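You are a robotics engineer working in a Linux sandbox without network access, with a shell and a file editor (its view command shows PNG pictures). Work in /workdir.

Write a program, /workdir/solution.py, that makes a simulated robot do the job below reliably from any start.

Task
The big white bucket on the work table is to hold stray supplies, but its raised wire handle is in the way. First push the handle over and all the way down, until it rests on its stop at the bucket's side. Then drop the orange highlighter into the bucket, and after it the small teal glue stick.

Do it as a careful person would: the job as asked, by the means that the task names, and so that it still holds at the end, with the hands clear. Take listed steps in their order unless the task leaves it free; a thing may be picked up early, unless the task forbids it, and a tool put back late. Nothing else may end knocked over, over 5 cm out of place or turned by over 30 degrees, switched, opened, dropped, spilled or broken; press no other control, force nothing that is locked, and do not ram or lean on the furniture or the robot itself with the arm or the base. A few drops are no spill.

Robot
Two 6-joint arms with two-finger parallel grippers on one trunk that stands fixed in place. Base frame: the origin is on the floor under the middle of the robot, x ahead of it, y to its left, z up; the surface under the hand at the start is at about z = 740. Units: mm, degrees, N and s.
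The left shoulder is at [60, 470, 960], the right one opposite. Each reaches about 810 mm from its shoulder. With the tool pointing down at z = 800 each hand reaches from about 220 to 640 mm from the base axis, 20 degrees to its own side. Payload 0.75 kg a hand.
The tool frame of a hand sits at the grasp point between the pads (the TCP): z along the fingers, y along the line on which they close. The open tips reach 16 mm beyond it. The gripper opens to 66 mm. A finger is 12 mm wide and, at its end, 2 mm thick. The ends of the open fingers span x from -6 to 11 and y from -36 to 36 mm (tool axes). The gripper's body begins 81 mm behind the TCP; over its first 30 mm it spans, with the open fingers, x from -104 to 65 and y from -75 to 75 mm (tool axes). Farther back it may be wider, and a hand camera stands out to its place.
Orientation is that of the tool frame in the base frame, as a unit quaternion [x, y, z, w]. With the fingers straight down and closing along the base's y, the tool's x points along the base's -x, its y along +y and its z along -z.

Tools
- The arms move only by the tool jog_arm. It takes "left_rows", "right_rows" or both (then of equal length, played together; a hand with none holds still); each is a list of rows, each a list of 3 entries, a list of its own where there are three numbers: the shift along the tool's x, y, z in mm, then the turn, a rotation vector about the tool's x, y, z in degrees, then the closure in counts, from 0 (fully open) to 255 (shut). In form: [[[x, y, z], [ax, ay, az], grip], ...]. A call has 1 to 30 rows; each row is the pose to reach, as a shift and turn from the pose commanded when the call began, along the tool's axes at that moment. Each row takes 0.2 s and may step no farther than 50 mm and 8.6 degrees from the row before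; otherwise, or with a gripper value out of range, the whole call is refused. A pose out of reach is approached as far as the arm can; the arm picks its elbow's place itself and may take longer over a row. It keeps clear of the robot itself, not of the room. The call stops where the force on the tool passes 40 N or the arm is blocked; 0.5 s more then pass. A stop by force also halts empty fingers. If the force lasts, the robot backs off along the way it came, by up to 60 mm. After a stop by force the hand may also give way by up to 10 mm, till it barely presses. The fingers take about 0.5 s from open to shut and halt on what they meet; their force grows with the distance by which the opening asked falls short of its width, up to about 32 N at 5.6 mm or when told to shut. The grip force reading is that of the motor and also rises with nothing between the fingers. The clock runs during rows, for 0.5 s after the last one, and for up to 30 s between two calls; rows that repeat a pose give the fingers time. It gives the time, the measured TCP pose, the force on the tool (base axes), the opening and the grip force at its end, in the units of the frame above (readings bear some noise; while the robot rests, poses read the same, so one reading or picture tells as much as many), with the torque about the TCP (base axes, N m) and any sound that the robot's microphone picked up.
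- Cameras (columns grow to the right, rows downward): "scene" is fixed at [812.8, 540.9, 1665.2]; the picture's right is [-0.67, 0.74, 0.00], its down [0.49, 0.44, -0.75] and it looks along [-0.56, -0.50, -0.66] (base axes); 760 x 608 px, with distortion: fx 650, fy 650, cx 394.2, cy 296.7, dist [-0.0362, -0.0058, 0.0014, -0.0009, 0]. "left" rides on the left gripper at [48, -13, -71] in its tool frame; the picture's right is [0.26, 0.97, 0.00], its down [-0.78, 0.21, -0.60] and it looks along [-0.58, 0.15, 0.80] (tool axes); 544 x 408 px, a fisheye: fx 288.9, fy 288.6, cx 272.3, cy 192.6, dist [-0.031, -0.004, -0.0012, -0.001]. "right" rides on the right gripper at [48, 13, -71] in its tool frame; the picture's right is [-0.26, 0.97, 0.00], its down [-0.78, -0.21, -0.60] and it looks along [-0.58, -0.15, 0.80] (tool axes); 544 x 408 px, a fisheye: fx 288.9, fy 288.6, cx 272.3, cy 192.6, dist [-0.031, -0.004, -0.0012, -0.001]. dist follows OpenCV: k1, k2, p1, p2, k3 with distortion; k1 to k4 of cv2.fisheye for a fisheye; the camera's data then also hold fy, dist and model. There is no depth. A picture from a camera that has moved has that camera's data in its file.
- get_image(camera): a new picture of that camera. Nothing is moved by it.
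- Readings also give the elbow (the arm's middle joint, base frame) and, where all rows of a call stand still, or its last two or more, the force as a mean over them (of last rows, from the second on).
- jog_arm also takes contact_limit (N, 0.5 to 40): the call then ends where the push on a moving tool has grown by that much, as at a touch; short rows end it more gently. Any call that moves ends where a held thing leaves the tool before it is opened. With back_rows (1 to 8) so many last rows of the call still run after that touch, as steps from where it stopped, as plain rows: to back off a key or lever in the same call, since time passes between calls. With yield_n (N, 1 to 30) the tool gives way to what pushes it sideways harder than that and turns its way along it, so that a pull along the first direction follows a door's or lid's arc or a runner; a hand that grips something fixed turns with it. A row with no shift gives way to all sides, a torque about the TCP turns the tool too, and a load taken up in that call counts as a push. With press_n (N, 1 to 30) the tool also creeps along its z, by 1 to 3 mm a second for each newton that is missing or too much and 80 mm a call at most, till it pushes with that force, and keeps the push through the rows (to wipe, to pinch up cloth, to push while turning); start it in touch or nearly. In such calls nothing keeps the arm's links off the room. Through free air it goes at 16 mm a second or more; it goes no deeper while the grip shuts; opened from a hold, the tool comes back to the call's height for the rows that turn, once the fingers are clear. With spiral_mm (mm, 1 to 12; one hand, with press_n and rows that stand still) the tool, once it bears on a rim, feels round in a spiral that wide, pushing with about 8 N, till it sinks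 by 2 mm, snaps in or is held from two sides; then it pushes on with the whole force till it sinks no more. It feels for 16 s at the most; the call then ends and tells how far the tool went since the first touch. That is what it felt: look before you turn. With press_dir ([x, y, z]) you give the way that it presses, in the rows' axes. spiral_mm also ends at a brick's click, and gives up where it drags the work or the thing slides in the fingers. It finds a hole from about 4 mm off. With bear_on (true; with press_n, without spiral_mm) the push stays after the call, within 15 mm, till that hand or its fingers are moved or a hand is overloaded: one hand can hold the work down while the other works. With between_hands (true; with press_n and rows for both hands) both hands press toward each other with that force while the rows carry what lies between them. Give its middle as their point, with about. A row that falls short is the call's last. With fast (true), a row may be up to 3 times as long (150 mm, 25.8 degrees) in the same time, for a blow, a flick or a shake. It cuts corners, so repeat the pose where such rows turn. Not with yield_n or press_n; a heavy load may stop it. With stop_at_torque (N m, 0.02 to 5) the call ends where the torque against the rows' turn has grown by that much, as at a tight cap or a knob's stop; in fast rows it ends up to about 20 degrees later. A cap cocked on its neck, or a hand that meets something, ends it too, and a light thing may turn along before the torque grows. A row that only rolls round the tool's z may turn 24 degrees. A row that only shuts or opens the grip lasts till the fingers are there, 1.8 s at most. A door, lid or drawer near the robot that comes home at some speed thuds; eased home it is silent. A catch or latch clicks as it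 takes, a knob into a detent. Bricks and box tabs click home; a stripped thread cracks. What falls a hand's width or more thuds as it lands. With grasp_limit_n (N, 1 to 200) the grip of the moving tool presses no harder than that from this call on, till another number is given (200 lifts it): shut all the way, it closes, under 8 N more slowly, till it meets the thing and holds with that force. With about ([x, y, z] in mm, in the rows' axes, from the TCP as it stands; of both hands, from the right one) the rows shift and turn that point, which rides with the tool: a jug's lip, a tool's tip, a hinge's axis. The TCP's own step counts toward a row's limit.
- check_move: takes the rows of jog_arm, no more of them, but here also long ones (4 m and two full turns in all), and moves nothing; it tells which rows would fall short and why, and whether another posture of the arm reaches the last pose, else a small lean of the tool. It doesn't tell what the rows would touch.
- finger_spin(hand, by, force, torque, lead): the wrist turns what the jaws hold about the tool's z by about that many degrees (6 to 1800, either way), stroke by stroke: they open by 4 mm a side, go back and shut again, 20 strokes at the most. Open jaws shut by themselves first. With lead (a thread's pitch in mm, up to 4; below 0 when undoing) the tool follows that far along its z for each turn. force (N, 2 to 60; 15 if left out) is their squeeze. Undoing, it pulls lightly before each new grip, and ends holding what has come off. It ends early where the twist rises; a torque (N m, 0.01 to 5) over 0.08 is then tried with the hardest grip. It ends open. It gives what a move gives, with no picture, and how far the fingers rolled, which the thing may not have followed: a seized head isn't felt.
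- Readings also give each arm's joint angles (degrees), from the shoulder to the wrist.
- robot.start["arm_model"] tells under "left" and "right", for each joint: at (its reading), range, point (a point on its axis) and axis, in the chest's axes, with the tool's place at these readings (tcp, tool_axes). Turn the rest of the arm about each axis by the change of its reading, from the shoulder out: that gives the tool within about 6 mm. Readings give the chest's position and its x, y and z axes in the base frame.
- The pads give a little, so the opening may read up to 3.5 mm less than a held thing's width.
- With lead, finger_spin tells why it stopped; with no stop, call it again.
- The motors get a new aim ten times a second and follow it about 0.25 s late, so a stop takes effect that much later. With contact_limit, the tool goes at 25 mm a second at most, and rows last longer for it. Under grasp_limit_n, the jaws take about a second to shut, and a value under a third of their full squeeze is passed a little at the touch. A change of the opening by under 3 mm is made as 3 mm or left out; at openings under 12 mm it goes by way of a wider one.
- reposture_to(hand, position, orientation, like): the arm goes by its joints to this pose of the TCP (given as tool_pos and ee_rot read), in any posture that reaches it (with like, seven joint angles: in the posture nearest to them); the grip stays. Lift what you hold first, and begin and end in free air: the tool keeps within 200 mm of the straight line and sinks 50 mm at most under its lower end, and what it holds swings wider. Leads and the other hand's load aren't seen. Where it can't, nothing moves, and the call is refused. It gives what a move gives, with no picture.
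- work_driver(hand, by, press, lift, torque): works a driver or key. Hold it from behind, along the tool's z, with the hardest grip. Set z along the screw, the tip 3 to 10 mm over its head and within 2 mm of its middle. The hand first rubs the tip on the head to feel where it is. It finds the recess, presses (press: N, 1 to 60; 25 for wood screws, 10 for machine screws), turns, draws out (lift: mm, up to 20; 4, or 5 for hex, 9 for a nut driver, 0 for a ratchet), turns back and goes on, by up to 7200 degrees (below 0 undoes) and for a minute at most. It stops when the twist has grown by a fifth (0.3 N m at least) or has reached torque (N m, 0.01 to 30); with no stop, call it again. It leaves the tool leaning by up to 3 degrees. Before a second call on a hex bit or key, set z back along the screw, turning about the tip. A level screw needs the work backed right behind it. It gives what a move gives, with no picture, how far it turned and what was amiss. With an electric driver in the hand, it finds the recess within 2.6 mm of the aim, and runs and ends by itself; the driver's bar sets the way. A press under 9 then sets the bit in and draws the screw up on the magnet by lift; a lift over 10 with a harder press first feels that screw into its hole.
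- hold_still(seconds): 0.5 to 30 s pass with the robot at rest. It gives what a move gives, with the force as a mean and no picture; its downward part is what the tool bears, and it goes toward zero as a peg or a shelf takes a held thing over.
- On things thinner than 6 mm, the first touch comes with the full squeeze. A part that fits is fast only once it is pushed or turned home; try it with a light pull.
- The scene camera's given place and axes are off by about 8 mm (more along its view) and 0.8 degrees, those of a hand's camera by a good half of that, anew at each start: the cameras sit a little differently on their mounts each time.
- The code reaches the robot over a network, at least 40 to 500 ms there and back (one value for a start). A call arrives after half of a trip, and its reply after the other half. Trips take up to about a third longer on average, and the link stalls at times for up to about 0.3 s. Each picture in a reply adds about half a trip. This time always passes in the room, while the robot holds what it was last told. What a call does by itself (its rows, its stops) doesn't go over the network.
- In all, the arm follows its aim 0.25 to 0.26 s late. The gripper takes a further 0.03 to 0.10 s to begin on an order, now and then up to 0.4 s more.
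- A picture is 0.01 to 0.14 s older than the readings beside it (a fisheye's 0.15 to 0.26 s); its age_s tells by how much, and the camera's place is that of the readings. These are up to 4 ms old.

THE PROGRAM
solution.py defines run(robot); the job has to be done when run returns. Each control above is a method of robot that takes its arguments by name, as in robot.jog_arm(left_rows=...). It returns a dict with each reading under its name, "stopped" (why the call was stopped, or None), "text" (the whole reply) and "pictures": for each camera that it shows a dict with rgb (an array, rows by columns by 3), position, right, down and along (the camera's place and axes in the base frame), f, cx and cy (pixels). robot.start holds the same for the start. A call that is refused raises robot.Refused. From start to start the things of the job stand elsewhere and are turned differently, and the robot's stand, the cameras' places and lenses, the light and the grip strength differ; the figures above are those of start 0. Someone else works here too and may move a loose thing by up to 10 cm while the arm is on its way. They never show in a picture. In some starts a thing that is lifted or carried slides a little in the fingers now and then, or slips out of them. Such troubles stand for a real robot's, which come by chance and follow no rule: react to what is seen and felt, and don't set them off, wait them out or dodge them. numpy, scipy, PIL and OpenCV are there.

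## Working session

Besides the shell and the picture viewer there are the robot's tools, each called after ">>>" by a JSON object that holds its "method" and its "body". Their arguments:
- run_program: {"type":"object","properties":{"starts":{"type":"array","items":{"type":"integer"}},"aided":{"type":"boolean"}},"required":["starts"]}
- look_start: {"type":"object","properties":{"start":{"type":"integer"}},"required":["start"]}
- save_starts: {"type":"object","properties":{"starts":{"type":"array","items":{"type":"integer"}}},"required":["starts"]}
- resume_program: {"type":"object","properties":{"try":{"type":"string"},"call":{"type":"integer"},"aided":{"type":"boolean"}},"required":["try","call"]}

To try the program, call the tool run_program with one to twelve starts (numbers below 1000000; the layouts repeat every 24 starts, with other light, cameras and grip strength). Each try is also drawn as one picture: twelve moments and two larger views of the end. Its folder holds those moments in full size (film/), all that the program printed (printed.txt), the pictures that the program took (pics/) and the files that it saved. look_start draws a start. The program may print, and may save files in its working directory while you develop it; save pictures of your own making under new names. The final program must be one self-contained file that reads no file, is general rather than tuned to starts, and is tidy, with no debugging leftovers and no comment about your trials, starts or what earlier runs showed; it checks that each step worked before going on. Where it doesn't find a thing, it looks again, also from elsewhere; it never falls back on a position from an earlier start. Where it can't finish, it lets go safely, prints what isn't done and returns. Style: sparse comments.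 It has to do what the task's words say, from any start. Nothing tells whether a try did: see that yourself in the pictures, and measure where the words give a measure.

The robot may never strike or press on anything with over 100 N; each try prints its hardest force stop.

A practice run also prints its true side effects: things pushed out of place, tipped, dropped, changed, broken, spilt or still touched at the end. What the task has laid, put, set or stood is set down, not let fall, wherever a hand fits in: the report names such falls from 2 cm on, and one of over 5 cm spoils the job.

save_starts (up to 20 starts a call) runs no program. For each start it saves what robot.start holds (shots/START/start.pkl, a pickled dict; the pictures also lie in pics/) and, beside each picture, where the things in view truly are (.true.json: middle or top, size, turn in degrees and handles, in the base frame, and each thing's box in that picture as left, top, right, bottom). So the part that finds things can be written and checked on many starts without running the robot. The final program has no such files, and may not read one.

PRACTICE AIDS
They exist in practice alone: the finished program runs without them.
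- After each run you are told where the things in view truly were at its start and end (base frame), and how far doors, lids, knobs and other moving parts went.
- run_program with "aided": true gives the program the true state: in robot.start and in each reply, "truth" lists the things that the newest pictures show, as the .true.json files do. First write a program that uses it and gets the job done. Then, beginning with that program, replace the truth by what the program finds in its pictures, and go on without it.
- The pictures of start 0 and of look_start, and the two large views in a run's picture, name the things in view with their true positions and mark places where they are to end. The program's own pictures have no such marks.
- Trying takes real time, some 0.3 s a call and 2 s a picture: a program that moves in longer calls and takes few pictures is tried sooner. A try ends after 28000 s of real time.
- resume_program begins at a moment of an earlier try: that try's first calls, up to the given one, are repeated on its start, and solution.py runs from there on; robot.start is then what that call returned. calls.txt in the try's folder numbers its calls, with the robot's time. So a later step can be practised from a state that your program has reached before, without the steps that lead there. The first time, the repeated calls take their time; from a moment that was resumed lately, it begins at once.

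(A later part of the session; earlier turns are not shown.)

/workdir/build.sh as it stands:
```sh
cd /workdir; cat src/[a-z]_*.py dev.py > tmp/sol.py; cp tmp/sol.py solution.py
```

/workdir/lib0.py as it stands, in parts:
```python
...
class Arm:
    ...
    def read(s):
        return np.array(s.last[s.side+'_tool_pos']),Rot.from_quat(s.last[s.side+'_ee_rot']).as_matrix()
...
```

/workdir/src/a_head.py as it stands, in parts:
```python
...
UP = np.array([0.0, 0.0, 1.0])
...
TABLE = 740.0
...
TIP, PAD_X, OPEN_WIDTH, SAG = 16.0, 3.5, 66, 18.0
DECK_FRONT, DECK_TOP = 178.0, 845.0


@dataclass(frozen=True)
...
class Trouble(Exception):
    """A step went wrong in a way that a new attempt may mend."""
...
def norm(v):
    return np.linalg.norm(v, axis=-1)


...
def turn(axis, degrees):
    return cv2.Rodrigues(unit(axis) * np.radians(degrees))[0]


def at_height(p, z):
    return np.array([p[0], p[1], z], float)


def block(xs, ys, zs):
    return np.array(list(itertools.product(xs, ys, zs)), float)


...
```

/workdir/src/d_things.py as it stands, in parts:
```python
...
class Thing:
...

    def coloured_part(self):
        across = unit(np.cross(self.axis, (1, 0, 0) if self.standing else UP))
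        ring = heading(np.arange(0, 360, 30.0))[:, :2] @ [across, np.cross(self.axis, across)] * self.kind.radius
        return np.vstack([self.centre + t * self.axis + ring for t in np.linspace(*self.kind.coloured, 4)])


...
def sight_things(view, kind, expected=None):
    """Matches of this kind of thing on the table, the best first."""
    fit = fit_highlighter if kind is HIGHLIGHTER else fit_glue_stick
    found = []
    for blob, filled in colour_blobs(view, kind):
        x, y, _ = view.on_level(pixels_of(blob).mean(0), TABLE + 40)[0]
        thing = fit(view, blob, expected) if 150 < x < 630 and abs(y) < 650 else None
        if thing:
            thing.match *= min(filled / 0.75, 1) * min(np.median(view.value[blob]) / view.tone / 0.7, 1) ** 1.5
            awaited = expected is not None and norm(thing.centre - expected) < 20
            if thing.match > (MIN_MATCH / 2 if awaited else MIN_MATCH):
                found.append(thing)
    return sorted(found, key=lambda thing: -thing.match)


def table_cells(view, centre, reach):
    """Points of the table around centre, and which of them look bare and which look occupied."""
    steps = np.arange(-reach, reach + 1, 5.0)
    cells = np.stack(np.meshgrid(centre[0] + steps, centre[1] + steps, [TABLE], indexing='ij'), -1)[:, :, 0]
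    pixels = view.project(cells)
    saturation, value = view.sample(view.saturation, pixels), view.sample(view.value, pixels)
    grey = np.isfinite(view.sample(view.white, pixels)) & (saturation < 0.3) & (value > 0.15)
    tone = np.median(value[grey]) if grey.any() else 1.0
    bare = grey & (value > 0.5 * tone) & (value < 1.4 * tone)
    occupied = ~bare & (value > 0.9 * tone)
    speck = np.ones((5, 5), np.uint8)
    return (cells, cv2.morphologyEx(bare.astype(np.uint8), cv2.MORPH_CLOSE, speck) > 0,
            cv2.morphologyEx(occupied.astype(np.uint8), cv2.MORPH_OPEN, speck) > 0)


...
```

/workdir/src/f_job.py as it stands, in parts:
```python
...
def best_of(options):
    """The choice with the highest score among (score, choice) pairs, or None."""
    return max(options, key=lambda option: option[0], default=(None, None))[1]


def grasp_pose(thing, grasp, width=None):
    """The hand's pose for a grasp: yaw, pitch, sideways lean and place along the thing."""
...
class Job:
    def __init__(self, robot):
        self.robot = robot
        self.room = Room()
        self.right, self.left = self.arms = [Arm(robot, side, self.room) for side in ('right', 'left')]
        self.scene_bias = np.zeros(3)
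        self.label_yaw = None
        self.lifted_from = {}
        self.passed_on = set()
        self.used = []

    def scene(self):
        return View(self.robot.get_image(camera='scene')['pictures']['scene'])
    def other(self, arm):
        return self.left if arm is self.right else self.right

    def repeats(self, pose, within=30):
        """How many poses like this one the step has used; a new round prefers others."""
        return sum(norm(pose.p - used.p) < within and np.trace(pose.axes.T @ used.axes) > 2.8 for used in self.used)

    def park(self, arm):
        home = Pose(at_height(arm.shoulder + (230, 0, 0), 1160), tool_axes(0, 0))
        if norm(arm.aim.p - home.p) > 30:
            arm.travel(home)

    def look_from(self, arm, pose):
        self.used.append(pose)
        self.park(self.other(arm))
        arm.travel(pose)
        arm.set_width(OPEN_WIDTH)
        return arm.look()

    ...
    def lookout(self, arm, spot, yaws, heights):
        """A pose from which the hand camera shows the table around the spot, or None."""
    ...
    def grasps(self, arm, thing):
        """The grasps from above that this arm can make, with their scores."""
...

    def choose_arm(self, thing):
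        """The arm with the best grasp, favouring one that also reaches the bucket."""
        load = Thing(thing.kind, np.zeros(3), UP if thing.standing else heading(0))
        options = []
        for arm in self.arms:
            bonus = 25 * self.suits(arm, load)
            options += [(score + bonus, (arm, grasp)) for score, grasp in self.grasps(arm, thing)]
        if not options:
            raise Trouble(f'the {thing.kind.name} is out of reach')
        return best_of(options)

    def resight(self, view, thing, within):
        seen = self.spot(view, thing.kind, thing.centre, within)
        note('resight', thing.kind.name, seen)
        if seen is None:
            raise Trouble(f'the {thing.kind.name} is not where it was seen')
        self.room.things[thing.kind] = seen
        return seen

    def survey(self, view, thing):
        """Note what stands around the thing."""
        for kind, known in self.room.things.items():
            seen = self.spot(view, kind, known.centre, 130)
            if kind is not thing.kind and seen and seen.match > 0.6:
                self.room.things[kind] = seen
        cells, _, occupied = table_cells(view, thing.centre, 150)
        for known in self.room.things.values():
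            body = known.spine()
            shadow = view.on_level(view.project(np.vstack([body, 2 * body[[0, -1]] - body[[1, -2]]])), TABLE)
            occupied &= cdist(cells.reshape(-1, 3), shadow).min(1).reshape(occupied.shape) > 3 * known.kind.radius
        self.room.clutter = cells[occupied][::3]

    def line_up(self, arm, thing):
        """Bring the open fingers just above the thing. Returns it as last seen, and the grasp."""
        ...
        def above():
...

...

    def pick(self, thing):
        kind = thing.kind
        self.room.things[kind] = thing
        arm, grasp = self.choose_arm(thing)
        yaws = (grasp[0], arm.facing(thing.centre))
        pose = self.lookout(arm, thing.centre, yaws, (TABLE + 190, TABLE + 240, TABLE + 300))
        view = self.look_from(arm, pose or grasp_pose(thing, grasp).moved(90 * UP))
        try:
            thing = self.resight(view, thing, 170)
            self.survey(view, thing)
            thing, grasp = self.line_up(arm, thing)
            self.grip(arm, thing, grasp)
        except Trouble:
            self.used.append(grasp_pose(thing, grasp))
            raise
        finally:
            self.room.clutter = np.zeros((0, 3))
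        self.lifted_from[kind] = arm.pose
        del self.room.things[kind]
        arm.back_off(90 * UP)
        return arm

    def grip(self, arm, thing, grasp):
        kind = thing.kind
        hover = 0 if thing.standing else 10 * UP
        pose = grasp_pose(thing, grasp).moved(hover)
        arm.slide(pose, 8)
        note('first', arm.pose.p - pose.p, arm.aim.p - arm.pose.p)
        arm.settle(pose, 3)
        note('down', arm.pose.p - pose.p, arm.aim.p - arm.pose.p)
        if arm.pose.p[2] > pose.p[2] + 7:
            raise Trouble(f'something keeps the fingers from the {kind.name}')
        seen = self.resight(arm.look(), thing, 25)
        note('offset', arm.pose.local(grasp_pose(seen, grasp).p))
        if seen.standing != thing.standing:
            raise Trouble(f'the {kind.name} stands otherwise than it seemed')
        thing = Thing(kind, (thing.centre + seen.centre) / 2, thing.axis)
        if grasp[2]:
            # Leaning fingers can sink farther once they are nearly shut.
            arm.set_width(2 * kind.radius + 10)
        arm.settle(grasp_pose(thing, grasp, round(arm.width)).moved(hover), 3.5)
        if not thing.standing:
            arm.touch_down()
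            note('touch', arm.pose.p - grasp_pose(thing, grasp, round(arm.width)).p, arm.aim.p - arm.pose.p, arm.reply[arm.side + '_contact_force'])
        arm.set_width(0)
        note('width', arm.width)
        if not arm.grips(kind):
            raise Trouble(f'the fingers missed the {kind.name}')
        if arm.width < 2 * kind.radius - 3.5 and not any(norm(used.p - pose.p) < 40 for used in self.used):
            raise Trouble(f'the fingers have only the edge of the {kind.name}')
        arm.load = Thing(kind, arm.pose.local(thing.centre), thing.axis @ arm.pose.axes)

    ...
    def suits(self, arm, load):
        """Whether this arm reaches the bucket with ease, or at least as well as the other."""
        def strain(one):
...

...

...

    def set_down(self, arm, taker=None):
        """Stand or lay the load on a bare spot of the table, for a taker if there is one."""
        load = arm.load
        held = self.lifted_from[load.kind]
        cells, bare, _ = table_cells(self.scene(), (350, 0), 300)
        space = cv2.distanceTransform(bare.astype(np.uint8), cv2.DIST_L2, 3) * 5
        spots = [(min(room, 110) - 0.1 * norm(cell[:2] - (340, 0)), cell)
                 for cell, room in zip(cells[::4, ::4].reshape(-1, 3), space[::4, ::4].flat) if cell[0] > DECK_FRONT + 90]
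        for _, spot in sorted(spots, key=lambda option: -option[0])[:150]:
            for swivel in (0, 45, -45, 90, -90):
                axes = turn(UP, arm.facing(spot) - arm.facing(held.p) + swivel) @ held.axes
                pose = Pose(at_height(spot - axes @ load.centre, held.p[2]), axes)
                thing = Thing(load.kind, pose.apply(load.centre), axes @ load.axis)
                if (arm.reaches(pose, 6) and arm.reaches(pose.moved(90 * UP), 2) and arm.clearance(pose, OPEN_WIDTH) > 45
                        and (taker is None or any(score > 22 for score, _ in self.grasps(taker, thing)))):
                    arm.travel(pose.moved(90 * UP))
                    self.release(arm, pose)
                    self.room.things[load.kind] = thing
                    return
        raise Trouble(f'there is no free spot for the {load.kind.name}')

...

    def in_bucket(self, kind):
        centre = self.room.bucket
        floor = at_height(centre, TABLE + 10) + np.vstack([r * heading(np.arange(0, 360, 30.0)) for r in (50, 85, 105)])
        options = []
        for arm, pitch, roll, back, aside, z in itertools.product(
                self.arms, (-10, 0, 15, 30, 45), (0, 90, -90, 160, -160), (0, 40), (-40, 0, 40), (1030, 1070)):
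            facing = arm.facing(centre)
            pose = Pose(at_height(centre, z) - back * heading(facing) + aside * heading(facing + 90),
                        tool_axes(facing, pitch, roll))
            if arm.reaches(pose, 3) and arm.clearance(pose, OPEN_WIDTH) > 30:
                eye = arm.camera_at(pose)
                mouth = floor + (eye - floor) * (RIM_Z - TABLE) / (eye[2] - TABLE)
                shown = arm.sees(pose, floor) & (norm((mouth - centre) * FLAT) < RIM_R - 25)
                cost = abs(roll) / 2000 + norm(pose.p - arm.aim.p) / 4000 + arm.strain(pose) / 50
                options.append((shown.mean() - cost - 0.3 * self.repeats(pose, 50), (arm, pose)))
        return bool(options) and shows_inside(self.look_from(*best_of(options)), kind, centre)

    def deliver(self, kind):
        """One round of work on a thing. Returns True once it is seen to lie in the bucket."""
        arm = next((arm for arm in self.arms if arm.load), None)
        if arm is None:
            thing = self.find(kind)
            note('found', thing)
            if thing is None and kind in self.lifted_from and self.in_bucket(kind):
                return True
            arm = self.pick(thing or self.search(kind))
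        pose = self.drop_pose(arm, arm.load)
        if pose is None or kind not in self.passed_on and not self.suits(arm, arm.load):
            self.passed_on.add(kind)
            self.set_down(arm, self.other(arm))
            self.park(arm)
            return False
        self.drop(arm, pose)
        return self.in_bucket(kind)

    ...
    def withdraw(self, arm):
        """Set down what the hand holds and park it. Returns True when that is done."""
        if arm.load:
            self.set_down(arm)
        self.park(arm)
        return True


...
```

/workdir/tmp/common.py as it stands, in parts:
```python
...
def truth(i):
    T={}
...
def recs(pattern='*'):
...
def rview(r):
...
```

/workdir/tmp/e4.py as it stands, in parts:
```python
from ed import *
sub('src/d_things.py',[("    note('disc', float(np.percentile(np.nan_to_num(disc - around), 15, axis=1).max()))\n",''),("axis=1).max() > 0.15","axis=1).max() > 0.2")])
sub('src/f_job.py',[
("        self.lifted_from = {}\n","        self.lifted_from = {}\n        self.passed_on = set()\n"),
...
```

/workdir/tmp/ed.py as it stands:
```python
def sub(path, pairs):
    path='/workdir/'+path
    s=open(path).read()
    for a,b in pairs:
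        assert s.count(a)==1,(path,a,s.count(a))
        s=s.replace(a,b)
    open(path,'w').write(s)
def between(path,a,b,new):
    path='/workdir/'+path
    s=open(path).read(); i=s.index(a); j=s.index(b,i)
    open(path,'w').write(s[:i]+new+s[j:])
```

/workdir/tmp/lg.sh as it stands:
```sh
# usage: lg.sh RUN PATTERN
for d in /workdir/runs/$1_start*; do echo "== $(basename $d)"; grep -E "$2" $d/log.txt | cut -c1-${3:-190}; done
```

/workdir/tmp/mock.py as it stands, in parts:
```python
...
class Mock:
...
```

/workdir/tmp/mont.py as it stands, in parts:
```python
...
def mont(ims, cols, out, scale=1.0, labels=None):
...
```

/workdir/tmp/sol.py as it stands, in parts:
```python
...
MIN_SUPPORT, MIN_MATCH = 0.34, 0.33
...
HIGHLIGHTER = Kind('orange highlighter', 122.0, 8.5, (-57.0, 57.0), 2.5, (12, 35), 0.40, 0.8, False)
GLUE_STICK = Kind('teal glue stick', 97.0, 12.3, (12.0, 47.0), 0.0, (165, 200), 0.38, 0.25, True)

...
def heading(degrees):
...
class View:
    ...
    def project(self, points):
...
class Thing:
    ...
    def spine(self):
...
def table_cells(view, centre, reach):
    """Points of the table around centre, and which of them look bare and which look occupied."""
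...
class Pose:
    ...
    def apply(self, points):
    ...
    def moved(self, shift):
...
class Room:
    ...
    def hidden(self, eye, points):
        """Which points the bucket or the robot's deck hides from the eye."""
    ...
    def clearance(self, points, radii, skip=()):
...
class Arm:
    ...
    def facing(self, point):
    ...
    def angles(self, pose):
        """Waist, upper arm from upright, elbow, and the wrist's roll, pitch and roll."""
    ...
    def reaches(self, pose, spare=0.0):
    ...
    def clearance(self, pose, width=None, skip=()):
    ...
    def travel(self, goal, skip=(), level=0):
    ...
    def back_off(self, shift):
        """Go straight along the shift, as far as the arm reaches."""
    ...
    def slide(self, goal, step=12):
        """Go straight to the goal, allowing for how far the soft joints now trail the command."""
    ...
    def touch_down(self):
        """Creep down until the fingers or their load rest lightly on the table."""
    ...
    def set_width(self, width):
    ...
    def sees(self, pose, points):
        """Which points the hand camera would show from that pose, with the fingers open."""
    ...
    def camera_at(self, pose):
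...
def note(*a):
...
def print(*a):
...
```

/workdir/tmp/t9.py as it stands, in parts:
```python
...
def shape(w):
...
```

```bash
cd /workdir/tmp && cat > e5.py <<'EOF'
from ed import *
sub('src/a_head.py',[("DECK_FRONT, DECK_TOP = 178.0, 845.0\n","DECK_FRONT, DECK_TOP = 178.0, 845.0\nMIDWAY = np.array([320.0, 10.0, TABLE])\n")])
between('src/f_job.py','    def set_down(self, arm, taker=None):','    def in_bucket(self, kind):','''    def map_midway(self, arm):
        """Look which part of the table between the arms is bare."""
        pose = self.lookout(arm, MIDWAY, arm.facing(MIDWAY) + np.array([0, 45, -45]), (1020, 1080, 1140))
        if pose:
            cells, bare, _ = table_cells(self.look_from(arm, pose), MIDWAY, 220)
            self.bare |= bare
            self.not_bare = cells[~self.bare]

    def handover_pose(self, arm):
        """A pose that puts the load on a bare spot where the other hand can take it, or None."""
        load = arm.load
        held = self.lifted_from[load.kind]
        places = []
        for spot, swivel in itertools.product(MIDWAY + block(range(-60, 101, 20), range(-120, 121, 20), [0]), range(-90, 91, 30)):
            axes = turn(UP, arm.facing(spot) - arm.facing(held.p) + swivel) @ held.axes
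            pose = Pose(at_height(spot - axes @ load.centre, held.p[2]), axes)
            space = cdist(pose.apply(load.spine())[:, :2], self.not_bare[:, :2]).min(initial=60)
            if space > 30 and arm.reaches(pose, 6) and arm.reaches(pose.moved(90 * UP), 2):
                gap = min(arm.clearance(pose.moved(z * UP), load.gape) for z in (0, 60))
                cost = 0.1 * norm(spot - MIDWAY) + 0.03 * abs(swivel) + 0.4 * arm.strain(pose) + 12 * self.repeats(pose)
                if gap > 20:
                    places.append((min(gap, 50) + 0.5 * space - cost, pose))
        options = []
        for score, pose in sorted(places, key=lambda place: -place[0])[:12]:
            options += [(score + ease, pose) for ease, _ in self.grasps(self.other(arm), load.placed(pose))]
        return best_of(options)

    def set_down(self, arm, pose):
        self.used.append(pose)
        arm.travel(pose.moved(90 * UP))
        arm.slide(pose.moved(15 * UP), 10)
        arm.touch_down()
        note('set down', pose.p, arm.pose.p - pose.p, arm.clearance(pose))
        load, arm.load = arm.load, None
        self.room.things[load.kind] = load.placed(arm.pose)
        arm.set_width(load.gape)
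        arm.back_off(90 * UP)

''')
between('src/f_job.py','    def choose_arm(self, thing):','    def resight(self','''    def choose_arm(self, thing):
        """The arm with the best grasp, favouring one that also reaches the bucket."""
        options = []
        for arm in self.arms:
            bonus = 25 * self.suits(arm, thing.in_hand())
            options += [(score + bonus, (arm, grasp)) for score, grasp in self.grasps(arm, thing)]
        if not options:
            raise Trouble(f'the {thing.kind.name} is out of reach')
        return best_of(options)

''')
between('src/f_job.py','    def pick(self, thing):','    def grip(self','''    def inspect(self, arm, thing, grasp):
        """A close look at the thing and what stands around it."""
        if not self.suits(arm, thing.in_hand()) and not self.bare.any():
            self.map_midway(arm)
        pose = self.lookout(arm, thing.centre, (grasp[0], arm.facing(thing.centre)), TABLE + np.array([190, 240, 300]))
        view = self.look_from(arm, pose or grasp_pose(thing, grasp).moved(90 * UP))
        thing = self.resight(view, thing, 170)
        self.survey(view, thing)
        return thing

    def pick(self, thing):
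        kind = thing.kind
        self.room.things[kind] = thing
        arm, grasp = self.choose_arm(thing)
        try:
            thing = self.inspect(arm, thing, grasp)
            first, (arm, grasp) = arm, self.choose_arm(thing)
            if arm is not first:
                thing = self.inspect(arm, thing, grasp)
            thing, grasp = self.line_up(arm, thing)
            self.grip(arm, thing, grasp)
        except Trouble:
            self.used.append(grasp_pose(thing, grasp))
            raise
        finally:
            self.room.clutter = np.zeros((0, 3))
        self.lifted_from[kind] = arm.pose
        del self.room.things[kind]
        arm.back_off(90 * UP)
        return arm

''')
sub('src/f_job.py',[
('''            self.set_down(arm, self.other(arm))
            self.park(arm)
            return False
''','''            place = self.handover_pose(arm)
            self.set_down(arm, place or self.lifted_from[kind])
            if place is None:
                self.map_midway(arm)
            self.park(arm)
            return False
'''),
("            self.set_down(arm)\n","            self.set_down(arm, self.lifted_from[arm.load.kind])\n"),
])
EOF
echo
```

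```text
(no output)
```

```bash
cd /workdir/tmp && python e5.py && cat > e6.py <<'EOF'
from ed import *
sub('src/d_things.py',[
('''def table_cells(view, centre, reach):
    """Points of the table around centre, and which of them look bare and which look occupied."""
    steps = np.arange(-reach, reach + 1, 5.0)
    cells = np.stack(np.meshgrid(centre[0] + steps, centre[1] + steps, [TABLE], indexing='ij'), -1)[:, :, 0]
''','''def table_grid(centre, reach):
    steps = np.arange(-reach, reach + 1, 5.0)
    return np.stack(np.meshgrid(centre[0] + steps, centre[1] + steps, [TABLE], indexing='ij'), -1)[:, :, 0]


def sort_cells(view, cells):
    """Which cells of the table look bare and which look occupied."""
'''),
('''    return (cells, cv2.morphologyEx(bare''','''    return (cv2.morphologyEx(bare'''),
('''    def coloured_part(self):''','''    def in_hand(self):
        """In the tool frame of a hand that has taken it from straight above."""
        return Thing(self.kind, np.zeros(3), UP if self.standing else heading(0))

    def placed(self, pose):
        return Thing(self.kind, pose.apply(self.centre), pose.axes @ self.axis)

    def coloured_part(self):'''),
])
sub('src/f_job.py',[
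('''        cells, _, occupied = table_cells(view, thing.centre, 150)
''','''        cells = table_grid(thing.centre, 150)
        occupied = sort_cells(view, cells)[1]
'''),
('''            cells, bare, _ = table_cells(self.look_from(arm, pose), MIDWAY, 220)
            self.bare |= bare
            self.not_bare = cells[~self.bare]
''','''            self.bare |= sort_cells(self.look_from(arm, pose), self.midway)[0]
'''),
('''        places = []
''','''        taken = self.midway[~self.bare][:, :2]
        places = []
'''),
("self.not_bare[:, :2]).min(initial=60)","taken).min(initial=60)"),
('''        self.passed_on = set()
''','''        self.passed_on = set()
        self.midway = table_grid(MIDWAY, 220)
        self.bare = np.zeros(self.midway.shape[:2], bool)
'''),
('''        self.used = []
        for _ in range(rounds):''','''        self.used = []
        self.bare[:] = False
        for _ in range(rounds):'''),
("def choose_arm(self, thing):","def choose_arm(self, thing, at_hand=None):"),
("bonus = 25 * self.suits(arm, thing.in_hand())","bonus = 25 * self.suits(arm, thing.in_hand()) + 6 * (arm is at_hand)"),
("arm, self.choose_arm(thing)\n            if","arm, self.choose_arm(thing, arm)\n            if"),
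])
EOF
python e6.py && cd .. && sh build.sh && cd tmp && cat > t35.py <<'EOF'
from mock import *
st=load(0); H,G=sol.HIGHLIGHTER,sol.GLUE_STICK
m=Mock(st); j=sol.Job(m)
for c in ([456,-195,0],[537,-175,0],[494,-226,0],[394,-181,0],[580,-154,0]):
    j.room.bucket=np.array(c,float)
    for arm in j.arms:
        p=j.lookout(arm,sol.MIDWAY,arm.facing(sol.MIDWAY)+np.array([0,45,-45]),(1020,1080,1140))
        cells=sol.table_grid(sol.MIDWAY,120)[::4,::4]
        vis=arm.sees(p,cells)&~j.room.hidden(arm.camera_at(p),cells.reshape(-1,3)).reshape(cells.shape[:2])
        print(c,arm.side,p.p,arm.angles(p),'%.2f'%vis.mean())
        if arm is j.left and c[0]==456:
            for row in vis: print(''.join('#' if v else '.' for v in row))
EOF
python t35.py
```

```text
[456, -195, 0] right [ 296.  -34. 1020.] [62. 40. 45.  0. 95. -0.] 0.78
[456, -195, 0] left [ 295.   54. 1020.] [-61.  36.  52.   0.  92.   0.] 0.83
########.....
.########....
..#######....
..########...
..#########..
.###########.
#############
#############
#############
#############
#############
.############
.############
[537, -175, 0] right [ 296.  -34. 1020.] [62. 40. 45.  0. 95. -0.] 0.79
[537, -175, 0] left [ 295.   54. 1020.] [-61.  36.  52.   0.  92.   0.] 0.84
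[494, -226, 0] right [ 296.  -34. 1020.] [62. 40. 45.  0. 95. -0.] 0.79
[494, -226, 0] left [ 295.   54. 1020.] [-61.  36.  52.   0.  92.   0.] 0.84
[394, -181, 0] right [ 277.  -69. 1080.] [ 62.  32.  46.   0. 102.  -0.] 0.76
[394, -181, 0] left [ 295.   54. 1020.] [-61.  36.  52.   0.  92.   0.] 0.79
[580, -154, 0] right [ 296.  -34. 1020.] [62. 40. 45.  0. 95. -0.] 0.79
[580, -154, 0] left [ 295.   54. 1020.] [-61.  36.  52.   0.  92.   0.] 0.84
```

>>> {"method": "run_program", "body": {"starts": [24,28,26], "aided": true}}

```text
start 24: the program ran to its end; ended at 276 s after 146 calls; force stops 0; side effects: none; picture: runs/020_start24/film.png
truly, at the start (base frame, mm): lower bucket bail middle [494.0, -226.0, 1086.0], turned to 120.0 degrees (shut 0.0, open 120.0); highlighter middle [387.0, 173.0, 748.0], turned 169.0 degrees; gesso bucket middle [494.0, -226.0, 869.0], turned -145.0 degrees; glue stick middle [385.0, 270.0, 788.0], turned 166.0 degrees
truly, at the end (base frame, mm): lower bucket bail middle [430.0, -135.0, 894.0], turned to -0.0 degrees (shut 0.0, open 120.0); highlighter middle [537.0, -274.0, 752.0], turned 41.0 degrees; gesso bucket middle [494.0, -226.0, 869.0], turned -145.0 degrees; glue stick middle [452.0, -197.0, 757.0], turned -43.0 degrees
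truly, parts that move: lower bucket bail turns from 0 (shut) to 120 (open) degrees: 120 at the start, -0 to 120 on the way, -0 at the end; softbox switch turns from -9 (shut) to 9 (open) degrees: 9 at the start, 9 to 9 on the way, 9 at the end
Done

start 28: the program ran to its end; ended at 300 s after 146 calls; force stops 0; side effects: none; picture: runs/020_start28/film.png
truly, at the start (base frame, mm): lower bucket bail middle [456.0, -195.0, 1086.0], turned to 120.0 degrees (shut 0.0, open 120.0); highlighter middle [296.0, 211.0, 748.0], turned -79.0 degrees; gesso bucket middle [456.0, -195.0, 869.0], turned 115.0 degrees; glue stick middle [354.0, 87.0, 788.0], turned -147.0 degrees
truly, at the end (base frame, mm): lower bucket bail middle [557.0, -147.0, 894.0], turned to -0.0 degrees (shut 0.0, open 120.0); highlighter middle [493.0, -243.0, 752.0], turned -150.0 degrees; gesso bucket middle [456.0, -195.0, 869.0], turned 115.0 degrees; glue stick middle [434.0, -203.0, 757.0], turned -65.0 degrees
truly, parts that move: lower bucket bail turns from 0 (shut) to 120 (open) degrees: 120 at the start, -0 to 120 on the way, -0 at the end; softbox switch turns from -9 (shut) to 9 (open) degrees: 9 at the start, 9 to 9 on the way, 9 at the end
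Looking again: the orange highlighter is not where it was seen
Done

start 26: the program ran to its end; ended at 297 s after 144 calls; force stops 0; side effects: none; picture: runs/020_start26/film.png
truly, at the start (base frame, mm): lower bucket bail middle [537.0, -175.0, 1086.0], turned to 120.0 degrees (shut 0.0, open 120.0); highlighter middle [304.0, 123.0, 748.0], turned -21.0 degrees; gesso bucket middle [537.0, -175.0, 869.0], turned -155.0 degrees; glue stick middle [336.0, 251.0, 788.0], turned 27.0 degrees
truly, at the end (base frame, mm): lower bucket bail middle [544.0, -52.0, 894.0], turned to -0.0 degrees (shut 0.0, open 120.0); gesso bucket middle [591.0, -153.0, 869.0], turned -155.0 degrees; glue stick middle [640.0, -165.0, 757.0], turned -8.0 degrees
truly, parts that move: lower bucket bail turns from 0 (shut) to 120 (open) degrees: 120 at the start, -0 to 120 on the way, -0 at the end
Done
```

```bash
cd /workdir && sh tmp/lg.sh 020 'PRINT|STOPPED|width|drop|set down|found|grasp|resight|cpu' 150 | sed 's/orange highlighter/H/; s/teal glue stick/G/' | sed -n 1,120p; cd tmp; python - <<'EOF'
from common import *; import sol
out=[]
for run in ('020_start24','020_start28','020_start26'):
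  for r in recs(run):
    if r['cam']!='left': continue
    v=rview(r); p=np.array(r['read']['left_tool_pos'])
    if abs(p[0]-295)<25 and abs(p[1]-54)<30 and p[2]>990 and r['n']<60:
        cells=sol.table_grid(sol.MIDWAY,220); b,o=sol.sort_cells(v,cells); im=v.rgb.copy()
        for q in v.project(cells[b]).astype(int): cv2.circle(im,tuple(int(a) for a in q),0,(0,255,0),-1)
        cv2.circle(im,tuple(int(a) for a in v.project(sol.MIDWAY)),5,(255,0,0),-1)
        out.append(im)
mont(out,3,'/workdir/tmp/m.png',1,['']*len(out))
EOF
```

```text
== 020_start24
[24 40s] found [385.2 179.  748.5] ax 169 L m0.78 err [-1.8  6.   0.5]
[31 57s] resight H [385.2 178.9 748.5] ax 173 L m0.88 err [-1.8  5.9  0.5]
[31 57s] grasp left [353.09, 0.0, -10.0, 0.0] 48
[35 64s] resight H [389.3 173.4 748.5] ax 173 L m0.92 err [2.3 0.4 0.5]
[39 68s] resight H [390.5 173.  748.5] ax 173 L m0.93 err [3.5 0.  0.5]
[43 76s] width 14.7
[48 92s] set down [316.73, 6.25, 757.4] [2.47, -3.95, -0.6] 51.53
[52 102s] found [317.6  15.5 748.5] ax 120 L m0.78 err [-1.4  8.5 -0.5]
[55 112s] resight H [316.9  -4.3 748.5] ax 119 L m0.89 err [ -2.1 -11.3  -0.5]
[55 112s] grasp right [118.71, 0.0, 0.0, 0.0] 5
[61 120s] resight H [321.4  -1.2 748.5] ax 119 L m0.93 err [ 2.4 -8.2 -0.5]
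[65 123s] resight H [321.9   1.4 748.5] ax 119 L m0.92 err [ 2.9 -5.6 -0.5]
[68 130s] width 14.7
[78 144s] drop right [29.72, 41.85, 51.03, 0.0, 87.12, -0.16] [-1.0, 9.0, 963.0] [0.11, -0.65, 963.26]
[85 158s] found [389.  274.4 788.5] ax 0 S m0.77 err [4.  4.4 0.5]
[94 179s] resight G [387.  274.  788.5] ax 0 S m0.74 err [2.  4.  0.5]
[94 179s] grasp left [-30.93, 0.0, 0.0, 0.0] 36
[99 185s] resight G [385.4 270.3 788.5] ax 0 S m0.70 err [0.4 0.3 0.5]
[103 190s] resight G [385.  270.2 788.5] ax 0 S m0.84 err [0.  0.2 0.5]
[104 192s] width 23.4
[109 208s] set down [320.22, 8.61, 811.1] [2.98, -4.31, -0.9] 64.06
[113 218s] found [323.8  10.3 788.5] ax 0 S m0.89 err [0.8 4.3 0.5]
[116 226s] resight G [324.1 -12.  788.5] ax 0 S m0.79 err [  1.1 -18.    0.5]
[116 226s] grasp right [60.01, 0.0, 0.0, 0.0] 0
[121 232s] resight G [326.6  -7.4 788.5] ax 0 S m0.70 err [  3.6 -13.4   0.5]
[125 237s] resight G [328.7  -4.9 788.5] ax 0 S m0.79 err [  5.7 -10.9   0.5]
[128 241s] width 23.4
[138 254s] drop right [29.9, 42.69, 49.61, -0.0, 87.69, 0.02] [3.0, 13.0, 949.0] [0.09, -1.35, 948.63]
[146 276s] PRINT Done
[146 276s] cpu 33.29
== 020_start26
[24 42s] found [302.9 114.7 748.5] ax 159 L m0.85 err [-1.1 -8.3  0.5]
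[27 50s] resight H [303.5 132.2 748.5] ax 161 L m0.92 err [-0.5  9.2  0.5]
[34 69s] resight H [311.3 132.3 748.5] ax 160 L m0.85 err [7.3 9.3 0.5]
[34 69s] grasp left [340.46, 0.0, 0.0, 0.0] 23
[38 75s] resight H [311.4 126.5 748.5] ax 160 L m0.93 err [7.4 3.5 0.5]
[42 79s] resight H [311.5 125.3 748.5] ax 160 L m0.95 err [7.5 2.3 0.5]
[45 86s] width 14.9
[50 103s] set down [343.54, 11.17, 755.8] [1.86, -1.57, 0.8] 75.26
[54 113s] found [336.8  -3.9 748.5] ax 94 L m0.77 err [ -7.2 -13.9   0.5]
[57 122s] resight H [341.7  19.8 748.5] ax 95 L m0.93 err [-2.3  9.8  0.5]
[57 122s] grasp right [95.35, 0.0, 0.0, 0.0] 0
[62 131s] resight H [340.9  16.7 748.5] ax 96 L m0.96 err [-3.1  6.7  0.5]
[66 136s] resight H [340.4  18.5 748.5] ax 96 L m0.95 err [-3.6  8.5  0.5]
[70 144s] width 14.9
[80 158s] drop right [32.56, 43.06, 44.55, -0.08, 62.39, 0.16] [-15.0, 10.0, 1002.0] [-0.23, 0.19, 1008.55]
[87 172s] found [328.2 244.9 788.5] ax 0 S m0.77 err [-7.8 -6.1  0.5]
[96 198s] resight G [335.4 257.6 788.5] ax 0 S m0.68 err [-0.6  6.6  0.5]
[96 198s] grasp left [-37.65, 0.0, 0.0, 0.0] 0
[101 204s] resight G [335.8 255.6 788.5] ax 0 S m0.71 err [-0.2  4.6  0.5]
[104 208s] resight G [336.1 253.9 788.5] ax 0 S m0.80 err [0.1 2.9 0.5]
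[105 210s] width 23.5
[110 226s] set down [324.11, 7.96, 811.5] [2.29, -2.16, -0.1] 62.48
[114 236s] found [315.8  -2.9 788.5] ax 0 S m0.87 err [-7.2 -6.9  0.5]
[117 244s] resight G [319.3  14.8 788.5] ax 0 S m0.90 err [-3.7 10.8  0.5]
[117 244s] grasp right [61.87, 0.0, 0.0, 0.0] 0
[122 252s] resight G [320.3   9.4 788.5] ax 0 S m0.70 err [-2.7  5.4  0.5]
[125 256s] resight G [319.9   8.3 788.5] ax 0 S m0.79 err [-3.1  4.3  0.5]
[126 259s] width 23.5
[136 272s] drop right [32.52, 41.62, 46.98, -0.05, 61.4, 0.11] [-12.0, 10.0, 988.0] [0.38, -0.59, 994.68]
[144 297s] PRINT Done
[144 297s] cpu 31.73
== 020_start28
[25 45s] found [315.  240.7 748.5] ax 101 L m0.64 err [19.  29.7  0.5]
[32 66s] resight H [283.6 210.3 748.5] ax 99 L m0.85 err [-12.4  -0.7   0.5]
[32 66s] grasp left [98.72, 0.0, 0.0, 0.0] 0
[37 80s] resight H None
[37 80s] PRINT Looking again: the H is not where it was seen
[39 82s] found [252.2 176.5 748.5] ax 95 L m0.71 err [20.2 29.5  0.5]
[44 96s] resight H [220.5 146.5 748.5] ax 93 L m0.86 err [-11.5  -0.5   0.5]
[44 96s] grasp left [272.78, 0.0, 20.0, 0.0] 0
[49 104s] resight H [231.3 143.3 748.5] ax 93 L m0.90 err [-0.7 -3.7  0.5]
[53 107s] resight H [231.4 143.4 748.5] ax 93 L m0.91 err [-0.6 -3.6  0.5]
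[56 110s] resight H [232.9 141.3 748.5] ax 93 L m0.92 err [ 0.9 -5.7  0.5]
[60 118s] width 14.5
[65 136s] set down [301.92, 22.8, 762.1] [2.88, -1.0, -1.0] 31.23
[71 153s] found None
[86 193s] resight H [300.4  23.4 748.5] ax -177 L m0.90 err [-8.6  4.4  0.5]
[86 193s] grasp right [3.12, 0.0, -10.0, -19.5] 6
[91 201s] resight H [304.5  23.8 748.5] ax -177 L m0.91 err [-4.5  4.8  0.5]
[94 204s] resight H [305.9  23.4 748.5] ax -177 L m0.90 err [-3.1  4.4  0.5]
[98 212s] width 15.7
[107 226s] drop right [33.69, 35.35, 61.69, 0.0, 82.97, -0.21] [19.0, 0.0, 965.0] [0.95, 1.43, 964.41]
[114 239s] found [370.1 107.4 788.5] ax 0 S m0.56 err [16.1 20.4  0.5]
[118 252s] resight G [353.7  96.6 788.5] ax 0 S m0.91 err [-0.3  9.6  0.5]
[118 252s] grasp right [62.6, 30.0, 0.0, 0.0] 12
[123 258s] resight G [350.8  95.7 788.5] ax 0 S m0.67 err [-3.2  8.7  0.5]
[127 262s] resight G [354.6  96.4 788.5] ax 0 S m0.21 err [0.6 9.4 0.5]
[129 265s] width 22.9
[138 278s] drop right [34.02, 42.88, 49.29, -0.0, 87.83, 0.11] [16.0, -1.0, 964.0] [1.54, 1.94, 957.51]
[146 300s] PRINT Done
[146 300s] cpu 30.81
```

View /workdir/tmp/m.png

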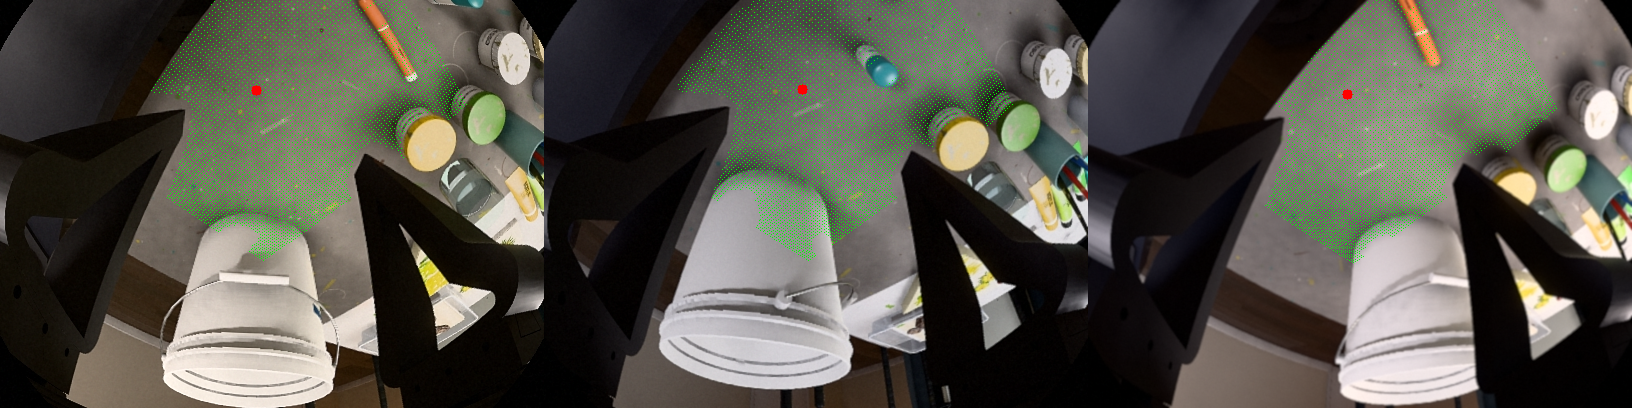

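```bash
cd /workdir/tmp && cat > e7.py <<'EOF'
from ed import *
between('src/d_things.py',"            thing.match *= min(filled","    return sorted(found",'''            # Close up, where it is awaited, it may be in the hand's shadow.
            awaited = expected is not None and norm(thing.centre - expected) < 20
            light = 1 if awaited else min(np.median(view.value[blob]) / view.tone / 0.7, 1) ** 1.5
            thing.match *= min(filled / 0.75, 1) * light
            if thing.match > MIN_MATCH * (0.6 if awaited else 1):
                found.append(thing)
''')
sub('src/f_job.py',[
('''    def survey(self, view, thing):
        """Note what stands around the thing."""
        for kind, known in self.room.things.items():
            seen = self.spot(view, kind, known.centre, 130)
            if kind is not thing.kind and seen and seen.match > 0.6:
                self.room.things[kind] = seen
''','''    def track_things(self, view):
        for kind, known in self.room.things.items():
            seen = self.spot(view, kind, known.centre, 130)
            if seen and seen.match > 0.6:
                self.room.things[kind] = seen

    def survey(self, view, thing):
        """Note what stands around the thing."""
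        self.track_things(view)
'''),
('''            self.bare |= sort_cells(self.look_from(arm, pose), self.midway)[0]
''','''            view = self.look_from(arm, pose)
            self.track_things(view)
            self.bare |= sort_cells(view, self.midway)[0]
'''),
])
EOF
python e7.py && cd .. && sh build.sh && cat > tmp/sum.py <<'EOF'
# usage: sum.py RUN : compact summary from logs
import glob,sys,re
for d in sorted(glob.glob(f'/workdir/runs/{sys.argv[1]}_start*'),key=lambda d:int(d.split('start')[-1])):
    L=open(d+'/log.txt').read().splitlines(); s=d.split('start')[-1]
    w=[l.split()[-1] for l in L if '] width' in l]
    dr=[l.split('] drop ')[1][0]+re.findall(r'\[[^\[\]]*\]|None',l.split('] drop ')[1])[1].replace('.0','').replace(' ','') for l in L if '] drop ' in l]
    print(s,'L%d'%(int(s)%24),L[-1].split(']')[0][1:],'w',','.join(w),'drop',' '.join(dr),'push',sum('] push' in l for l in L),'ang',sum('] angles' in l for l in L),'study',sum('] study' in l for l in L))
    for l in L:
        if ('PRINT' in l and 'Done' not in l) or 'STOPPED' in l or 'Traceback' in l or ('TEXT' in l and 'thud' not in l): print('     ',l[:210])
EOF
```

```text
(no output)
```

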